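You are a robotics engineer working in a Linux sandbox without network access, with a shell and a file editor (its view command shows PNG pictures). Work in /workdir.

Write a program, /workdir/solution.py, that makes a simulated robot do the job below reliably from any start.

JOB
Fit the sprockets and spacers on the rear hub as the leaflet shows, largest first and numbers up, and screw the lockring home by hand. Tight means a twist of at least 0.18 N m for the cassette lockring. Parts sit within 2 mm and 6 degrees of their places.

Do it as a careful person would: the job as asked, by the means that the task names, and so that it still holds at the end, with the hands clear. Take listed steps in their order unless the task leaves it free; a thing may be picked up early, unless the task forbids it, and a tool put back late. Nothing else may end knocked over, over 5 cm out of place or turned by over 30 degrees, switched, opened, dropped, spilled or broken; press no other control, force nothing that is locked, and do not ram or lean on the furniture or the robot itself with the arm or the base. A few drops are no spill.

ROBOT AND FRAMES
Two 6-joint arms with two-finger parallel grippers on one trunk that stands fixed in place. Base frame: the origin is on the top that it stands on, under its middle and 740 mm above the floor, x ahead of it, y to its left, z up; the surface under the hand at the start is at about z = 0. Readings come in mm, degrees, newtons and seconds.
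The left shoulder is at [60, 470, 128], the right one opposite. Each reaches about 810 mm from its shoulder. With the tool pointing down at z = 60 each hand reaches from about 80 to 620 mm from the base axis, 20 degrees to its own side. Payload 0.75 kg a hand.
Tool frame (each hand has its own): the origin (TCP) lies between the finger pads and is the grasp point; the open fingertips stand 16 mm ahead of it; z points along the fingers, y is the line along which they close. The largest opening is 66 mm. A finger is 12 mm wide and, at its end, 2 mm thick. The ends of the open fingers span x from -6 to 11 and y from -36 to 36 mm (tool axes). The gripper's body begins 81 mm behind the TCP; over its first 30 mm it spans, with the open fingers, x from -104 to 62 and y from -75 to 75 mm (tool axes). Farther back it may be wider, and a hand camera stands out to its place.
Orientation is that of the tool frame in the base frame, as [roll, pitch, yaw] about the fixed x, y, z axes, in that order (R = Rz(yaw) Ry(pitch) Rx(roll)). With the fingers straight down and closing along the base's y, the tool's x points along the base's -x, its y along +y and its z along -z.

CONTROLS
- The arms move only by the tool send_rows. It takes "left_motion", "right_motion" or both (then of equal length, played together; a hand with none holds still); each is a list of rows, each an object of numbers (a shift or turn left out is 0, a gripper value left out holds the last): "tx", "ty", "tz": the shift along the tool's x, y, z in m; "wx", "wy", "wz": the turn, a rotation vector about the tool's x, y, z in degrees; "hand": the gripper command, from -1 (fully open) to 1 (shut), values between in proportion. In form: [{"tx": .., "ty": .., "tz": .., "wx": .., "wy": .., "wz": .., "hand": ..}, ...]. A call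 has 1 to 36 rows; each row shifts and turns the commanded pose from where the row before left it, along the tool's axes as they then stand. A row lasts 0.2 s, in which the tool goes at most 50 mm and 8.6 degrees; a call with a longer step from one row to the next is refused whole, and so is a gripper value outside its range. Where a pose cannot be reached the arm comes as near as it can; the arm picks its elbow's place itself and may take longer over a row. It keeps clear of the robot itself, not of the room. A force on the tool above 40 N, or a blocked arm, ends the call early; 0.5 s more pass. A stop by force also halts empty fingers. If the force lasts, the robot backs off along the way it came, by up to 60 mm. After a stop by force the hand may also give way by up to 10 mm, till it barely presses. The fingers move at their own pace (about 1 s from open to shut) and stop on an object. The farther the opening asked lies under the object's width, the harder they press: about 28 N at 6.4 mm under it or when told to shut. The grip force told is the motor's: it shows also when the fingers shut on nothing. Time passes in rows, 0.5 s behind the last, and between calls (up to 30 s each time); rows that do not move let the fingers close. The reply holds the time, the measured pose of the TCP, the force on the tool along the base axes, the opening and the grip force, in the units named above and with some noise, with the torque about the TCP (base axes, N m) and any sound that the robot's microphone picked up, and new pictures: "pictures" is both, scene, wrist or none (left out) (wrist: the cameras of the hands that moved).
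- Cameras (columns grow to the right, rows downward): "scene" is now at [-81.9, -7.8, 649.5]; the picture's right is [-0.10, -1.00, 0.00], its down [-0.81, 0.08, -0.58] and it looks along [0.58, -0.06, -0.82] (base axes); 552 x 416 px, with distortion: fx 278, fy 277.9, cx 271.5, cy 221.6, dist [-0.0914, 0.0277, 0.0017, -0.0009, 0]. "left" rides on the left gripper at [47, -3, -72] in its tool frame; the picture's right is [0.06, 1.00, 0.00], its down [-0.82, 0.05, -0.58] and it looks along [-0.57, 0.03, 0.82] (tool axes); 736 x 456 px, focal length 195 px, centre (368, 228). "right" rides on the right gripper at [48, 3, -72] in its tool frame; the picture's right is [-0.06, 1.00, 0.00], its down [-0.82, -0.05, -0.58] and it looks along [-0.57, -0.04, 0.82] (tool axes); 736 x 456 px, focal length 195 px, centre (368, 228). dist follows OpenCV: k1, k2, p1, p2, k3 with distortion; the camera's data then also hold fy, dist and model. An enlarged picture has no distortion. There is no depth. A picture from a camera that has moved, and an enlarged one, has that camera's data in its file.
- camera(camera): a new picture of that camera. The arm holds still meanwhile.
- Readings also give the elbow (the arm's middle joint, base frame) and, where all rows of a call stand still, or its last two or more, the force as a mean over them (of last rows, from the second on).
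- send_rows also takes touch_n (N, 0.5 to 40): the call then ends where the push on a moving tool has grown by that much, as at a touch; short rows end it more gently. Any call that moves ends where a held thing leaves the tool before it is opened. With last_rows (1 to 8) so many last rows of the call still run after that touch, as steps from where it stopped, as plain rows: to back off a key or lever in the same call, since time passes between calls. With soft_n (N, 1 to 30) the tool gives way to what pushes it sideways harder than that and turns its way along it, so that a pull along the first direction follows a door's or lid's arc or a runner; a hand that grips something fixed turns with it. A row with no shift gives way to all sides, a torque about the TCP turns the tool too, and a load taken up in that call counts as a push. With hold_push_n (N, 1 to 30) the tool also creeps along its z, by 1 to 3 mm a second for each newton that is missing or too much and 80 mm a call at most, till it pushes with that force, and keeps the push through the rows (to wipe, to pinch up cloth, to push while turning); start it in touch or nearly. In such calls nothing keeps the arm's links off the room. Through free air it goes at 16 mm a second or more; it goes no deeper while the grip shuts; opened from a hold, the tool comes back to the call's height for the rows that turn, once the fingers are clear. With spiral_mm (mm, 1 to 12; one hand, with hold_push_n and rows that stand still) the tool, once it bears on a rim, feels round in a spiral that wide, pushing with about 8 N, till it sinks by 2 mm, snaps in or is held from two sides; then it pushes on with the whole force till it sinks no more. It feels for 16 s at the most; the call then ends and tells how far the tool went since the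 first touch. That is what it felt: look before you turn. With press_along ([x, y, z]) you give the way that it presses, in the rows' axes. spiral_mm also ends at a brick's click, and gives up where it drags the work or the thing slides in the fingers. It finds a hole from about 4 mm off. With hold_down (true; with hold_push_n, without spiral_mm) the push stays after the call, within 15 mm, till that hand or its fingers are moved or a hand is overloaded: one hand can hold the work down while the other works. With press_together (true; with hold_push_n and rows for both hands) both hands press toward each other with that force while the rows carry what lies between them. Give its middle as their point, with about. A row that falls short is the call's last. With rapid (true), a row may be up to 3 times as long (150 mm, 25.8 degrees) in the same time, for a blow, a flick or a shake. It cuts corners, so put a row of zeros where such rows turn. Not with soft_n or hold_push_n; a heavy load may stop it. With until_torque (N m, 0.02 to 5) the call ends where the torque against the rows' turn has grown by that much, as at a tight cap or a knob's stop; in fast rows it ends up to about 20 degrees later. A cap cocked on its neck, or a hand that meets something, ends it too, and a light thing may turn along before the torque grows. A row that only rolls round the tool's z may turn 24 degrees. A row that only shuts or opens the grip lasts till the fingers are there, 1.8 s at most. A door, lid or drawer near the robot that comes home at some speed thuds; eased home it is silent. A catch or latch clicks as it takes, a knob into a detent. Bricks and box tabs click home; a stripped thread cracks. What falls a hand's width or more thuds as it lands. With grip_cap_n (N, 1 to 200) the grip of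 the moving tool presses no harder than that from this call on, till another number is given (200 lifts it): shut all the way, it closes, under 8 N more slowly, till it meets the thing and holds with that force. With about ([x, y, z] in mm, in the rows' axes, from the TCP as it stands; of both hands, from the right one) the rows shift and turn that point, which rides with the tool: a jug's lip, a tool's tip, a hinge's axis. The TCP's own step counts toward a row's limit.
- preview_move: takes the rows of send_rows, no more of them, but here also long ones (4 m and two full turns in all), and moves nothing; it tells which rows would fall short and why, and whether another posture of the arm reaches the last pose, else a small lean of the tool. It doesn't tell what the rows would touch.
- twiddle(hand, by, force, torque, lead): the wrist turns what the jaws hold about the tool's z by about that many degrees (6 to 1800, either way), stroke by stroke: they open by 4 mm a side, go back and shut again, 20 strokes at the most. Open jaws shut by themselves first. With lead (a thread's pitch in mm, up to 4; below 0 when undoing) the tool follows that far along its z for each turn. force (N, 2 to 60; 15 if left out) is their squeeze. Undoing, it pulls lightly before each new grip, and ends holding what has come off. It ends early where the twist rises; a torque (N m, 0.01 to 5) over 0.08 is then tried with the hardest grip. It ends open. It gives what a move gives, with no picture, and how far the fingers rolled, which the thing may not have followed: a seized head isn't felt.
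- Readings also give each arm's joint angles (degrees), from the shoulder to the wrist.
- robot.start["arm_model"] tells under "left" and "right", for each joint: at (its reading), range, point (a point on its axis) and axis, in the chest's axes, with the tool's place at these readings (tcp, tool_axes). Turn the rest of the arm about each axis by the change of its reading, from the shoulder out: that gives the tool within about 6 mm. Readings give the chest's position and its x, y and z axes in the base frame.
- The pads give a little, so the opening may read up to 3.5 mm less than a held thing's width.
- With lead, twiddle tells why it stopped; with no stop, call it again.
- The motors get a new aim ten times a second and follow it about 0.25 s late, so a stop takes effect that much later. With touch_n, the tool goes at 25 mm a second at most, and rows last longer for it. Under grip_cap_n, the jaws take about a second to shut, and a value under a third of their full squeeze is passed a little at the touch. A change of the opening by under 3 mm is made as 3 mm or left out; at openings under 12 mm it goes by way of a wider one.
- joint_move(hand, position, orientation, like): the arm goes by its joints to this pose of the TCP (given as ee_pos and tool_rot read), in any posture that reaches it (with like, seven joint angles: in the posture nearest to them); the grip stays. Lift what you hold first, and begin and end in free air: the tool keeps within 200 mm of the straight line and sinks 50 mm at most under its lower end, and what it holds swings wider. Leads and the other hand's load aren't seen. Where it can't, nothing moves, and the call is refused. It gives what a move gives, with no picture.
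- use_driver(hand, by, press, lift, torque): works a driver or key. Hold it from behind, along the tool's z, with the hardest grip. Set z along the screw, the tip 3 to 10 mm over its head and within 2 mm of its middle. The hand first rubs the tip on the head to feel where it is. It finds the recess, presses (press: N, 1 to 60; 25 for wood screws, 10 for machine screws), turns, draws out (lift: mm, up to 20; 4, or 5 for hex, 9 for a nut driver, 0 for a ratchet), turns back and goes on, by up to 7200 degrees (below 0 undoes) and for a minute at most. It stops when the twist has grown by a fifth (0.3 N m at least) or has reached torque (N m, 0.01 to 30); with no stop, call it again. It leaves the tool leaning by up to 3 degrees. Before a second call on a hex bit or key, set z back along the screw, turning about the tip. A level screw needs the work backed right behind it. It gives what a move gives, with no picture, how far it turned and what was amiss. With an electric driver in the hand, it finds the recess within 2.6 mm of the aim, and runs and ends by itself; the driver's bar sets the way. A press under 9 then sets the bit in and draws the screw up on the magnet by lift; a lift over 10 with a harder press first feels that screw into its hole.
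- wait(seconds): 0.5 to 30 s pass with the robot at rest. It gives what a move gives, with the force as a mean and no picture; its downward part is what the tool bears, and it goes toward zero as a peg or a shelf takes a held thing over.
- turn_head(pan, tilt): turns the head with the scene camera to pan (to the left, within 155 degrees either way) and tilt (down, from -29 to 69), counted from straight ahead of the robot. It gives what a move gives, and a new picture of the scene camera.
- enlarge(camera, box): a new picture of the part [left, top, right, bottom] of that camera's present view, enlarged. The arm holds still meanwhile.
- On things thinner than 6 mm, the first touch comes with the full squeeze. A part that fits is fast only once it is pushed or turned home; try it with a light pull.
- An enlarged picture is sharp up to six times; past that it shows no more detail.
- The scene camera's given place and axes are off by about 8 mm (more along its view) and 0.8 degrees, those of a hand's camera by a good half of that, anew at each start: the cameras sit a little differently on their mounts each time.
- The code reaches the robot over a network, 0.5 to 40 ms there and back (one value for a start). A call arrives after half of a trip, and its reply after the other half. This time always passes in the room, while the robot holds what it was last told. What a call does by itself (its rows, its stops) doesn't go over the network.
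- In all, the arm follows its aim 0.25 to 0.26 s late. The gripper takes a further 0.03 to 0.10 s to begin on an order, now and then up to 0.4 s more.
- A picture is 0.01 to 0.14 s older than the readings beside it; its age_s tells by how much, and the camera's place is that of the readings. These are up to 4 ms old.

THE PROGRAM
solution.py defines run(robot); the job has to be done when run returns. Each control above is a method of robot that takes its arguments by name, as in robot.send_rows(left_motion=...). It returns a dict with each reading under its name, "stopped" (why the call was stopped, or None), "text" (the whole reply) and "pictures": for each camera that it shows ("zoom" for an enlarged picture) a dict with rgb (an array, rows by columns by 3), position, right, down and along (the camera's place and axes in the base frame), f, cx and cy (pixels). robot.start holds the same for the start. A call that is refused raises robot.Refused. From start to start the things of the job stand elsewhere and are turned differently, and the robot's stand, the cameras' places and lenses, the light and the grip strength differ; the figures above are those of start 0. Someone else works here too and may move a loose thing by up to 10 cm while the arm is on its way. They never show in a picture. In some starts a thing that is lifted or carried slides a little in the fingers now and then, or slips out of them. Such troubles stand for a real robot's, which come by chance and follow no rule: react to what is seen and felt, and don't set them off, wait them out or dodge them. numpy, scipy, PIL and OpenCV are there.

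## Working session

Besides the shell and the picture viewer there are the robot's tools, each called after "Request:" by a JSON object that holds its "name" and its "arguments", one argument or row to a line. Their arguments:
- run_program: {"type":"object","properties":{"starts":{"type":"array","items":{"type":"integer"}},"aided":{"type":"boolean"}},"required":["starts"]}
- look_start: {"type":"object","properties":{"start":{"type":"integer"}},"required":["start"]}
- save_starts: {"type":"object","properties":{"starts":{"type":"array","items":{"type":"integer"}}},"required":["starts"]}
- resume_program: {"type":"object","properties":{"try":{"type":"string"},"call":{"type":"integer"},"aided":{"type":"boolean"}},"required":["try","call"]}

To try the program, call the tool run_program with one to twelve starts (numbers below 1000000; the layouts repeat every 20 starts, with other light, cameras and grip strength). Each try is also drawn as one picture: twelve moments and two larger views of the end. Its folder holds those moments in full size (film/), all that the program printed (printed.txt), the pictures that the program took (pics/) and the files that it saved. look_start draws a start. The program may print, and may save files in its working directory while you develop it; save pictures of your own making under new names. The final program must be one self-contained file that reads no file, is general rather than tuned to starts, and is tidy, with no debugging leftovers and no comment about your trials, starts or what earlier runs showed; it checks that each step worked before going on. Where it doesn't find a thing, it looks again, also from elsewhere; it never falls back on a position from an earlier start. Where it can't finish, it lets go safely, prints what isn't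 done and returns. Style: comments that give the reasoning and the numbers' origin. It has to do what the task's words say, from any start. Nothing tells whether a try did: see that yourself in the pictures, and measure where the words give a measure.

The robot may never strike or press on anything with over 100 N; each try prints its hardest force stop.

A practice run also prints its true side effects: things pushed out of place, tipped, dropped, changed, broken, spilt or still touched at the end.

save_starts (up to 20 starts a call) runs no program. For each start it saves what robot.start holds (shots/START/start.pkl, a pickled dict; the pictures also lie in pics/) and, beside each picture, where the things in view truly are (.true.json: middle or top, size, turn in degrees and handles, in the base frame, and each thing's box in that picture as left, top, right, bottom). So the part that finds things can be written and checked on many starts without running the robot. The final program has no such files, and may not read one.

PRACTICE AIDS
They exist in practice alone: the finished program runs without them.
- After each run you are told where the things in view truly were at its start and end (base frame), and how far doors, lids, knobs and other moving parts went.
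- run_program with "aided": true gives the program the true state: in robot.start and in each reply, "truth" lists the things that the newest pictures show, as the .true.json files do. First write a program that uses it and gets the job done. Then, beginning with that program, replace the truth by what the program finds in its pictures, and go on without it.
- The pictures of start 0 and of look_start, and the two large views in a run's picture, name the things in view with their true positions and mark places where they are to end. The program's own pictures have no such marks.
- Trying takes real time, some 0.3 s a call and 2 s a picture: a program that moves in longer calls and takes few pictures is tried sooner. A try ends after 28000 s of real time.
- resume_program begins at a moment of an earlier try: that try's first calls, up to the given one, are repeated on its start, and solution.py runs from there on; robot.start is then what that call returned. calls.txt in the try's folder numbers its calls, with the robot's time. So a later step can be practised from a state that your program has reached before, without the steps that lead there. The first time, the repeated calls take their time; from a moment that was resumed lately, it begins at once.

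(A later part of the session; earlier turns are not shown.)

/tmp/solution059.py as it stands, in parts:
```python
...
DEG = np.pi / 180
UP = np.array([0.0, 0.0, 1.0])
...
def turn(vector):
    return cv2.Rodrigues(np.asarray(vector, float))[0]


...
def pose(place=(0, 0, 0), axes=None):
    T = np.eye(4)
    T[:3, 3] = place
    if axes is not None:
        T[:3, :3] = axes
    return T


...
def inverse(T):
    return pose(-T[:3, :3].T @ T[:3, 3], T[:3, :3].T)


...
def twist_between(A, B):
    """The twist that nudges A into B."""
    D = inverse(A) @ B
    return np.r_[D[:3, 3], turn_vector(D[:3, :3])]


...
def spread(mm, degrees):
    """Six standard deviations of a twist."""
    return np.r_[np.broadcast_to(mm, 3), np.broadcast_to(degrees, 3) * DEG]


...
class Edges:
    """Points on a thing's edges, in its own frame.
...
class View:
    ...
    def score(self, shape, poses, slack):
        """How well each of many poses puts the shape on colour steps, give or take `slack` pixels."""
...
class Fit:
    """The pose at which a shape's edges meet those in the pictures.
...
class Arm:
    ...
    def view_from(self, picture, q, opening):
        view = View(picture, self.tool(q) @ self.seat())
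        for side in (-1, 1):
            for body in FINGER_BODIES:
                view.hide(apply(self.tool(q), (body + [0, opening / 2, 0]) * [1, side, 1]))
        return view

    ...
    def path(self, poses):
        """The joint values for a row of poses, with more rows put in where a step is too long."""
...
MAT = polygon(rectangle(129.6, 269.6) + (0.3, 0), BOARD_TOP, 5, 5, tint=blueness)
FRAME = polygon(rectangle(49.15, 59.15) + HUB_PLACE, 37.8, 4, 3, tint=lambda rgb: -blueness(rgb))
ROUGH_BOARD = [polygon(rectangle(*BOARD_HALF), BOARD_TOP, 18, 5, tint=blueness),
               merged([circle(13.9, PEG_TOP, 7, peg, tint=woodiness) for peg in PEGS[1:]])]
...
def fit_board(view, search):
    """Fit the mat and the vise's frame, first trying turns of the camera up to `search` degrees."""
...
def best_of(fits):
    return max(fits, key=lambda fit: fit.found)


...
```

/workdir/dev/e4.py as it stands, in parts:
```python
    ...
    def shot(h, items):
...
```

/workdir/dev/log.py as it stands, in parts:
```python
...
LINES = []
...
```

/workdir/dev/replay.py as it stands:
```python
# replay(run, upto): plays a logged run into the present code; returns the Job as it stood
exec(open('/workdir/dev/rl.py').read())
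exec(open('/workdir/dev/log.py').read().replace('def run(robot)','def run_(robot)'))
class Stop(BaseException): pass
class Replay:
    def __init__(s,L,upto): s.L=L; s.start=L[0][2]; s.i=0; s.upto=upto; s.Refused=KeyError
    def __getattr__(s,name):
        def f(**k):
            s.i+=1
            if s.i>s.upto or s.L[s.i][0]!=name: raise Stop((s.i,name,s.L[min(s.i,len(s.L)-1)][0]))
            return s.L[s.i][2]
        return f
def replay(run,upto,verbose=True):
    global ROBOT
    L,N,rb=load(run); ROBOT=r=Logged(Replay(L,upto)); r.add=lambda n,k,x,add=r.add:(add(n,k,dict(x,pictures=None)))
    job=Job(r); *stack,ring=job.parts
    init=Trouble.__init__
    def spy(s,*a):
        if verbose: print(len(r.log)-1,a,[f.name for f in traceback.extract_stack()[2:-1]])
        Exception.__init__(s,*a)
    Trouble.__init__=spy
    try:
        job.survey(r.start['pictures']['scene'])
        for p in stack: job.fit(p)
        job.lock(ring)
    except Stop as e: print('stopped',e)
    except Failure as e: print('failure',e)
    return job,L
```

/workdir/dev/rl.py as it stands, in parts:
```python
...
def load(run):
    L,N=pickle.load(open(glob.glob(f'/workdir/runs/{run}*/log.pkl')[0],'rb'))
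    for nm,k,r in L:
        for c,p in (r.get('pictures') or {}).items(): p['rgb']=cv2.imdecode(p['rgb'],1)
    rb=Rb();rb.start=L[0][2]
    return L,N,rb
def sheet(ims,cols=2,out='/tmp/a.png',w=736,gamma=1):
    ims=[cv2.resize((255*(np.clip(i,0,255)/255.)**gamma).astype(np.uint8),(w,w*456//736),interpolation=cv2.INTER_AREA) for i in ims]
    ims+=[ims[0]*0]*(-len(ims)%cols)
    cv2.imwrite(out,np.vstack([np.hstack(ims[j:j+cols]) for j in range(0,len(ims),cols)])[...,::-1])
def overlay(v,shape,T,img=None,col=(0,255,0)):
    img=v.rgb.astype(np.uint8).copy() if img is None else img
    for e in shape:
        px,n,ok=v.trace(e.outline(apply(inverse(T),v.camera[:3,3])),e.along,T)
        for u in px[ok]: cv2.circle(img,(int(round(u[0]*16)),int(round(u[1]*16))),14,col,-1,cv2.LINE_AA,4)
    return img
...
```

View /workdir/runs/061_start208/pics/228_right.png

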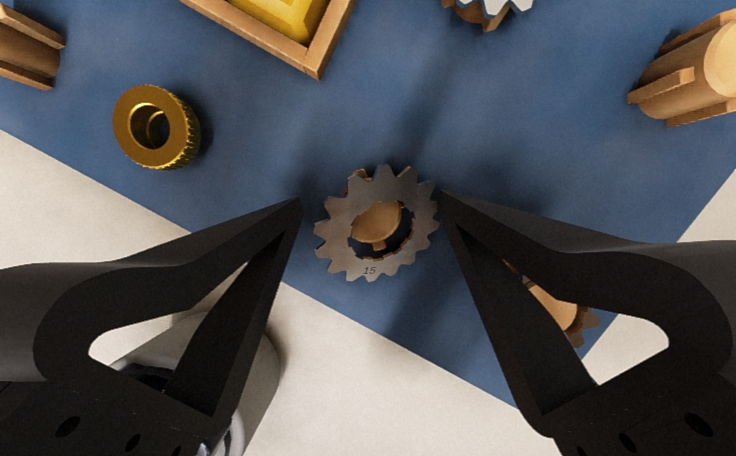

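```bash
cd /workdir && cat > /tmp/t.py <<'EOF'
exec(open('/workdir/dev/rl.py').read())
import os
# for each logged run: lateral miss (tool y) of the hand against the located part, call by call, while descending on the 15T
for d in sorted(glob.glob('/workdir/runs/05[78]_start*')+glob.glob('/workdir/runs/060_start*')):
    lines=open(d+'/lines.txt').read().split('\n')
    k=[i for i,l in enumerate(lines) if '==  15-tooth' in l]
    if not k: continue
    a=int(lines[k[0]+1].split()[0]); b=int(lines[k[0]+2].split()[0])
    L,N=pickle.load(open(d+'/log.pkl','rb'))
    end=L[b-2][2]; R=Rotation.from_euler('xyz',end['right_tool_rot'],degrees=True).as_matrix(); p=np.array(end['right_ee_pos'])
    out=[]
    for i in range(a+1,b):
        r=L[i][2]
        if 'right_ee_pos' not in r: continue
        q=np.array(r['right_ee_pos'])-p
        out.append('%d:(%.1f z%.0f)'%(len(L[i][1].get('right_motion',[])),q@R[:,1],q[2]))
    print(os.path.basename(d),' '.join(out))
EOF
python3 /tmp/t.py
```

```text
057_start66 3:(-0.2 z27) 9:(-1.3 z13) 3:(-0.8 z11) 7:(-0.8 z2) 3:(0.0 z0) 9:(0.3 z0)
057_start68 3:(0.3 z27) 9:(0.1 z12) 8:(0.0 z0) 9:(-0.1 z-0)
057_start70 3:(1.9 z30) 10:(-1.5 z13) 3:(-0.1 z11) 7:(-2.5 z1) 3:(0.0 z1) 3:(0.0 z0) 9:(-1.3 z0)
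057_start71 3:(2.1 z28) 9:(0.3 z15) 8:(0.0 z0) 9:(0.0 z-0)
057_start75 3:(1.4 z29) 10:(-0.0 z12) 3:(0.8 z10) 7:(0.0 z0) 9:(-0.5 z-1)
057_start76 3:(1.7 z26) 9:(0.5 z11) 3:(2.5 z10) 3:(2.3 z10) 3:(1.0 z10) 7:(0.0 z0) 9:(-0.3 z0)
057_start80 3:(-0.4 z27) 9:(1.5 z10) 3:(0.9 z9) 3:(0.7 z9) 7:(-0.5 z1) 3:(0.0 z0) 9:(-0.1 z-0)
057_start86 3:(-0.1 z28) 9:(-0.2 z12) 7:(0.0 z0) 9:(-0.3 z-0)
058_start100 3:(0.6 z26) 9:(-0.3 z13) 8:(0.0 z0) 9:(0.2 z0)
058_start106 3:(-0.6 z27) 9:(-0.7 z14) 3:(-0.1 z13) 3:(0.7 z12) 3:(-0.6 z12) 3:(-0.5 z12) 7:(-0.4 z3) 3:(-1.6 z2) 3:(0.0 z0) 9:(1.0 z-0)
058_start116 3:(1.4 z27) 9:(-0.9 z12) 3:(1.4 z11) 7:(0.3 z1) 3:(0.0 z0) 9:(0.3 z-1)
058_start75 3:(-0.4 z28) 9:(0.8 z12) 7:(0.0 z0) 9:(0.5 z-0)
058_start80 3:(0.8 z28) 9:(0.5 z12) 7:(0.0 z0) 9:(-0.2 z0)
058_start86 3:(0.1 z27) 9:(0.4 z11) 7:(0.0 z0) 9:(0.1 z0)
058_start95 3:(-0.8 z28) 9:(0.4 z12) 3:(0.1 z12) 7:(0.0 z0) 9:(-0.0 z-0)
058_start96 3:(1.9 z27) 9:(0.4 z13) 8:(0.0 z0) 9:(0.2 z-0)
060_start207 3:(0.2 z28) 9:(1.5 z11) 3:(-0.6 z10) 7:(-0.6 z2) 3:(0.0 z0) 9:(-0.0 z-0)
060_start208 3:(0.5 z26) 9:(-0.9 z12) 3:(0.7 z10) 7:(0.0 z1) 3:(0.0 z0) 9:(0.2 z-0)
```

```bash
cd /workdir && for d in runs/05[6-8]_start* runs/060*; do echo -n "$(basename $d) "; grep calibrated $d/lines.txt | python3 -c "
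import sys,re
print(' '.join('%s:%d/%.1f'%(l.split()[1][0],len(v),max(v)) for l in sys.stdin for v in [[float(x) for x in re.findall(r'[\d.]+',l.split('[')[1])]]))"; done | column -c 160; sed -n 1,36p runs/060_start208/lines.txt | cut -c1-120; for d in runs/059_start*; do echo -n "$(grep -c turn_head $d/calls.txt) "; done
```

```text
  4    station share 0.99 found 185
  6    station share 0.89 found 125
  8    station share 0.99 found 159
 10    station share 0.88 found 130
 12    station share 0.97 found 250
 14    station share 0.99 found 133
 16    station share 0.97 found 145
 16    station share 0.99 found 192
 16    station share 0.89 found 136
 16    station share 1.00 found 164
 16    station share 0.87 found 128
 16    station share 0.97 found 249
 16    station share 0.99 found 134
 16    station share 0.97 found 144
 16 right calibrated [1.21 1.88 1.21 0.62 2.48 2.85 1.25]
 20    station share 0.94 found 182
 22    station share 0.79 found 144
 24    station share 0.85 found 195
 26    station share 0.21 found 32
 28    station share 0.07 found 17
 30    station share 0.33 found 45
 32    station share 0.61 found 151
 32    station share 0.67 found 126
 32    station share 0.73 found 125
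 32    station share 0.84 found 150
 32    station share 0.13 found 21
 32    station share 0.06 found 17
 32    station share 0.42 found 76
 32    station share 0.69 found 153
 32 left calibrated [22.07 12.31 39.44 24.33 20.55 27.02 32.18]
 41    station share 0.99 found 185
 43    station share 0.92 found 133
 45    station share 0.99 found 162
 47    station share 0.91 found 136
 49    station share 0.97 found 256
 51    station share 0.99 found 133
0 0 0 0 0 0 0 0 1 0 bash: column: command not found
```

```bash
cd /workdir && for d in runs/05[4-8]_start* runs/060*; do echo -n "$(basename $d | cut -c1-3,10-) "; grep calibrated $d/lines.txt | python3 -c "
import sys,re
print(' '.join('%s%d/%.1f'%(l.split()[1][0],len(v),max(v)) for l in sys.stdin for v in [[float(x) for x in re.findall(r'[\d.]+',l.split('[')[1])]]),end='; ')"; done; echo; sed -n 46,62p runs/060_start208/lines.txt | cut -c1-120; cat > /tmp/t.py <<'EOF'
exec(open('/workdir/dev/rl.py').read())
L,N,rb=load('060_start208')
ims=[]
for i in (20,22,24,26,28,30):
    img=L[i][2]['pictures']['left']['rgb'].copy(); cv2.putText(img,str(i),(5,30),0,1,(255,0,0),2); ims.append(img)
sheet(ims,cols=3,w=490)
EOF
python3 /tmp/t.py
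```

```text
05436 r7/2.2 l7/2.5; 05440 r7/4.5 l7/3.9; 05442 r7/3.5 l7/2.5; 05449 r7/2.0 l7/3.7; 05451 r7/6.2 l7/1.6; 05455 r7/1.5 l7/1.5; 05512 r7/2.5 l7/2.1; 05515 r7/1.5 l7/1.6; 0554 r7/3.8 l7/1.6; 05660 r7/3.2 l7/3.4; 05661 r7/1.5 l7/2.7; 05666 r7/2.9 l7/1.6; 05667 r7/1.9 l7/2.0; 05670 r7/2.6 l7/3.4; 05672 r7/1.9 l7/1.7; 05674 r7/2.9 l7/2.9; 05677 r7/1.5 l7/4.2; 05678 r7/2.6 l7/3.2; 05679 r7/2.4 l7/1.5; 05766 r7/2.9 l7/3.1; 05768 r7/2.5 l7/5.5; 05770 r7/1.9 l7/3.1; 05771 r7/6.1 l7/1.9; 05775 r7/1.5 l7/1.2; 05776 r7/3.9 l7/1.7; 05780 r7/3.2 l7/3.2; 05786 r7/4.5 l7/1.9; 058100 r7/3.2 l7/3.1; 058106 r7/9.8 l7/1.7; 058116 r7/3.3 l7/1.6; 05875 r7/1.4 l7/1.6; 05880 r7/3.6 l7/3.5; 05886 r7/4.1 l7/2.8; 05895 r7/2.1 l7/1.7; 05896 r7/2.9 l7/2.4; 060207 r7/1.8 l7/2.0; 060208 r7/2.9 l7/39.4 r7/2.1 l7/7.1; 
 57    station share 0.94 found 187
 59    station share 0.94 found 150
 61    station share 0.99 found 145
 63    station share 0.86 found 139
 65    station share 0.97 found 240
 67    station share 0.99 found 137
 69    station share 0.98 found 206
 69    station share 0.94 found 186
 69    station share 0.95 found 147
 69    station share 1.00 found 160
 69    station share 0.87 found 142
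 69    station share 0.97 found 262
 69    station share 0.99 found 138
 69    station share 0.98 found 207
 69 left calibrated [3.94 7.13 2.2  2.21 2.59 1.53 1.56]
 71 ==  sprocket cluster TRUE (45 175 54 y0 t0)
 75  located  [44.81 174.69 48.28 | 0.0 -0.1 0.0] sh 0.81
```

```bash
cd /workdir && cat > /tmp/t.py <<'EOF'
exec(open('/workdir/dev/replay.py').read())
import time
def sight(arm, shot, search):
    view = arm.view_from(*shot)
    fit = fit_board(view, search); t=time.time()
    wide = fit_board(view, 8) if search else fit
    print(arm.side, search,'share %.2f %d wide %.2f %d'%(fit.share,fit.found,wide.share,wide.found), twist_between(view.camera, inverse(fit.pose)@view.camera)/spread(1,1), twist_between(view.camera, inverse(wide.pose)@view.camera)/spread(1,1),'%.1fs'%(time.time()-t))
    fit=best_of([fit,wide])
    return shot[1], inverse(fit.pose) @ view.camera, fit.root
job,L=replay('060_start208',33)
print([l for l in LINES if 'calibrated' in l])
EOF
python3 /tmp/t.py | tail -17
```

```text
right 4 share 0.99 159 wide 0.99 159 [-2.92 -2.22 -1.46 -0.34  0.19  0.22] [-2.92 -2.22 -1.46 -0.34  0.19  0.22] 0.1s
right 4 share 0.88 130 wide 0.88 130 [-1.26 -0.57 -0.85 -0.04 -0.05  0.05] [-1.26 -0.57 -0.85 -0.04 -0.05  0.05] 0.1s
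right 2 share 0.97 250 wide 0.97 250 [ 0.17 -1.71 -0.71 -0.29 -0.07  0.01] [ 0.17 -1.71 -0.71 -0.29 -0.07  0.01] 0.1s
right 2 share 0.99 133 wide 0.99 133 [-0.5  -0.43 -0.14 -0.19  0.07 -0.09] [-0.5  -0.43 -0.14 -0.19  0.07 -0.09] 0.1s
right 2 share 0.97 145 wide 0.97 145 [-0.35  0.05 -0.18  0.07  0.11  0.05] [-0.35  0.05 -0.18  0.07  0.11  0.05] 0.1s
right 0 share 0.99 192 wide 0.99 192 [ 0.05  0.72 -0.13  0.07 -0.01  0.05] [ 0.05  0.72 -0.13  0.07 -0.01  0.05] 0.0s
right 0 share 0.89 136 wide 0.89 136 [-0.13 -0.74  0.7  -0.14 -0.04 -0.08] [-0.13 -0.74  0.7  -0.14 -0.04 -0.08] 0.0s
right 0 share 1.00 164 wide 1.00 164 [-0.29 -0.21 -0.21 -0.05  0.05  0.08] [-0.29 -0.21 -0.21 -0.05  0.05  0.08] 0.0s
right 0 share 0.87 128 wide 0.87 128 [-0.36 -0.13 -0.44 -0.03  0.01  0.08] [-0.36 -0.13 -0.44 -0.03  0.01  0.08] 0.0s
right 0 share 0.97 249 wide 0.97 249 [ 0.46 -1.39 -0.61 -0.24 -0.08  0.02] [ 0.46 -1.39 -0.61 -0.24 -0.08  0.02] 0.0s
right 0 share 0.99 134 wide 0.99 134 [-0.34 -1.1  -0.36 -0.27  0.05 -0.05] [-0.34 -1.1  -0.36 -0.27  0.05 -0.05] 0.0s
right 0 share 0.97 144 wide 0.97 144 [-0.51  0.2  -0.12  0.06  0.12  0.05] [-0.51  0.2  -0.12  0.06  0.12  0.05] 0.0s
left 8 share 0.94 182 wide 0.94 182 [ 30.15   4.14 -12.69   2.76  -1.52   0.2 ] [ 30.15   4.14 -12.69   2.76  -1.52   0.2 ] 0.1s
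left 6 share 0.79 144 wide 0.79 144 [-53.44  43.03 -12.34   7.79   1.2    0.57] [-53.44  43.03 -12.34   7.79   1.2    0.57] 0.1s
left 4 share 0.85 195 wide 0.85 195 [-22.31  13.18  10.69   0.47  -0.69   0.26] [-22.31  13.18  10.69   0.47  -0.69   0.26] 0.1s
left 4 share 0.21 32 wide 0.85 166 [50.74 21.51 -6.83  0.89  0.64 -6.32] [-22.08 -15.35 -22.57   1.55  -6.62  -7.38] 0.1s
27 ('the left arm was stopped: it fell short',) ['survey', 'calibrate', 'go', 'follow']Traceback (most recent call last):
  File "/tmp/t.py", line 10, in <module>
    job,L=replay('060_start208',33)
          ~~~~~~^^^^^^^^^^^^^^^^^^^
  File "<string>", line 23, in replay
  File "<string>", line 1306, in survey
  File "<string>", line 803, in calibrate
  File "<string>", line 568, in go
  File "<string>", line 538, in follow
Trouble: the left arm was stopped: it fell short
```

View /tmp/a.png

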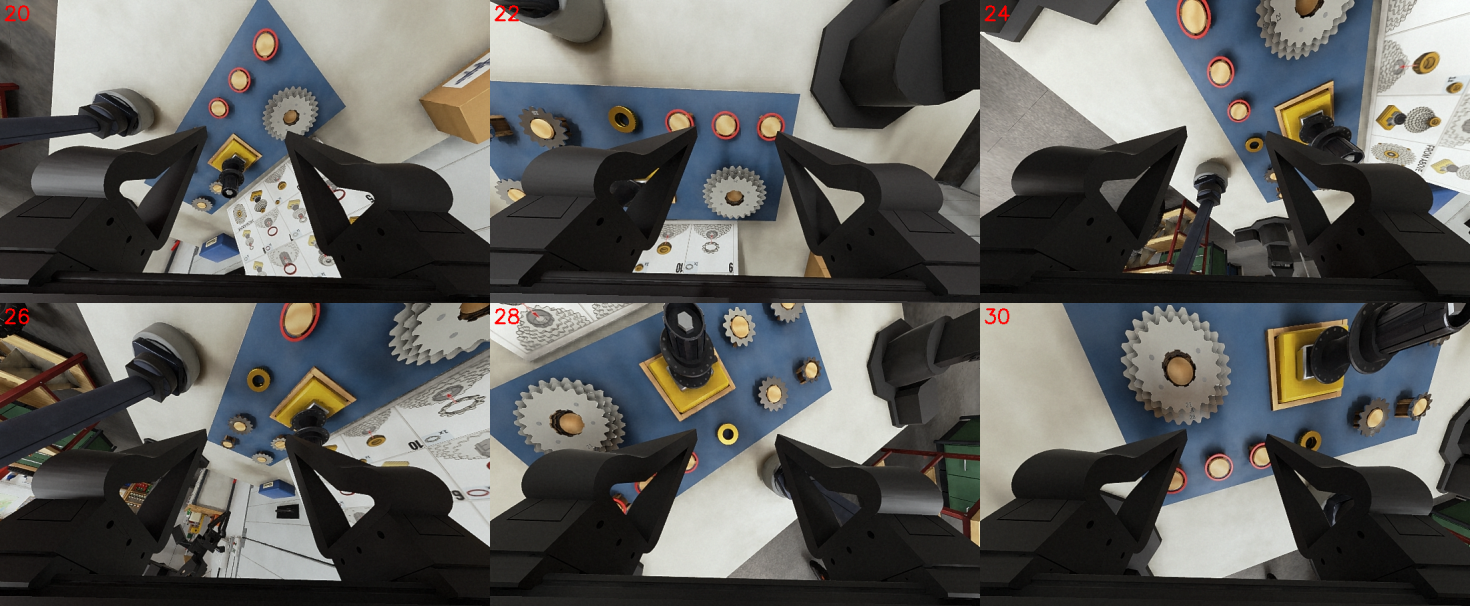

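```bash
cd /workdir && cat > /tmp/t.py <<'EOF'
exec(open('/workdir/dev/replay.py').read())
ims=[]
def sight(arm, shot, search):
    view = arm.view_from(*shot)
    fit = fit_board(view, search)
    if arm.side=='left':
        eye = view.camera[:3, 3]
        far = np.sum(np.cross(FRAME.along, UP) * (eye - FRAME.points), 1) < 0
        shape = [MAT, Edges(FRAME.points[far], FRAME.along[far], FRAME.tint)]
        steps = np.arange(-8, 8.1, 2) * DEG
        poses = np.array([view.camera @ pose((0, 0, z), turn((a, b, c))) @ inverse(view.camera) for z in (-12, 0, 12) for a in steps for b in steps for c in steps])
        starts = poses[np.argsort(-view.score(ROUGH_BOARD, poses, 4.0))[:16]]
        fits = [Fit([(view, shape)], np.eye(4), spread(40, 10), (10, 6, 3, 1, 1), s) for s in starts]
        print(search, fit.found, [f.found for f in fits], twist_between(view.camera, inverse(best_of(fits).pose)@view.camera)/spread(1,1))
        ims.append(overlay(view,shape+ROUGH_BOARD[1:],fit.pose))
    return shot[1], inverse(fit.pose) @ view.camera, fit.root
job,L=replay('060_start208',26)
sheet(ims[:4],cols=2,w=736)
EOF
python3 /tmp/t.py | tail -7
```

```text
8 182 [np.int64(182), np.int64(182), np.int64(182), np.int64(182), np.int64(182), np.int64(182), np.int64(182), np.int64(106), np.int64(182), np.int64(182), np.int64(182), np.int64(126), np.int64(182), np.int64(182), np.int64(111), np.int64(87)] [ 30.15   4.14 -12.69   2.76  -1.52   0.2 ]
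6 144 [np.int64(140), np.int64(144), np.int64(124), np.int64(140), np.int64(140), np.int64(119), np.int64(122), np.int64(140), np.int64(115), np.int64(140), np.int64(142), np.int64(124), np.int64(139), np.int64(124), np.int64(112), np.int64(140)] [-53.44  43.03 -12.34   7.79   1.2    0.57]
4 195 [np.int64(168), np.int64(195), np.int64(168), np.int64(173), np.int64(183), np.int64(195), np.int64(181), np.int64(181), np.int64(161), np.int64(195), np.int64(185), np.int64(183), np.int64(137), np.int64(117), np.int64(172), np.int64(158)] [-22.31  13.18  10.69   0.47  -0.69   0.26]
4 32 [np.int64(122), np.int64(87), np.int64(26), np.int64(166), np.int64(24), np.int64(25), np.int64(23), np.int64(23), np.int64(24), np.int64(66), np.int64(54), np.int64(31), np.int64(30), np.int64(24), np.int64(23), np.int64(22)] [-22.08 -15.35 -22.57   1.55  -6.62  -7.38]
stopped (27, 'send_rows', 'send_rows')
```

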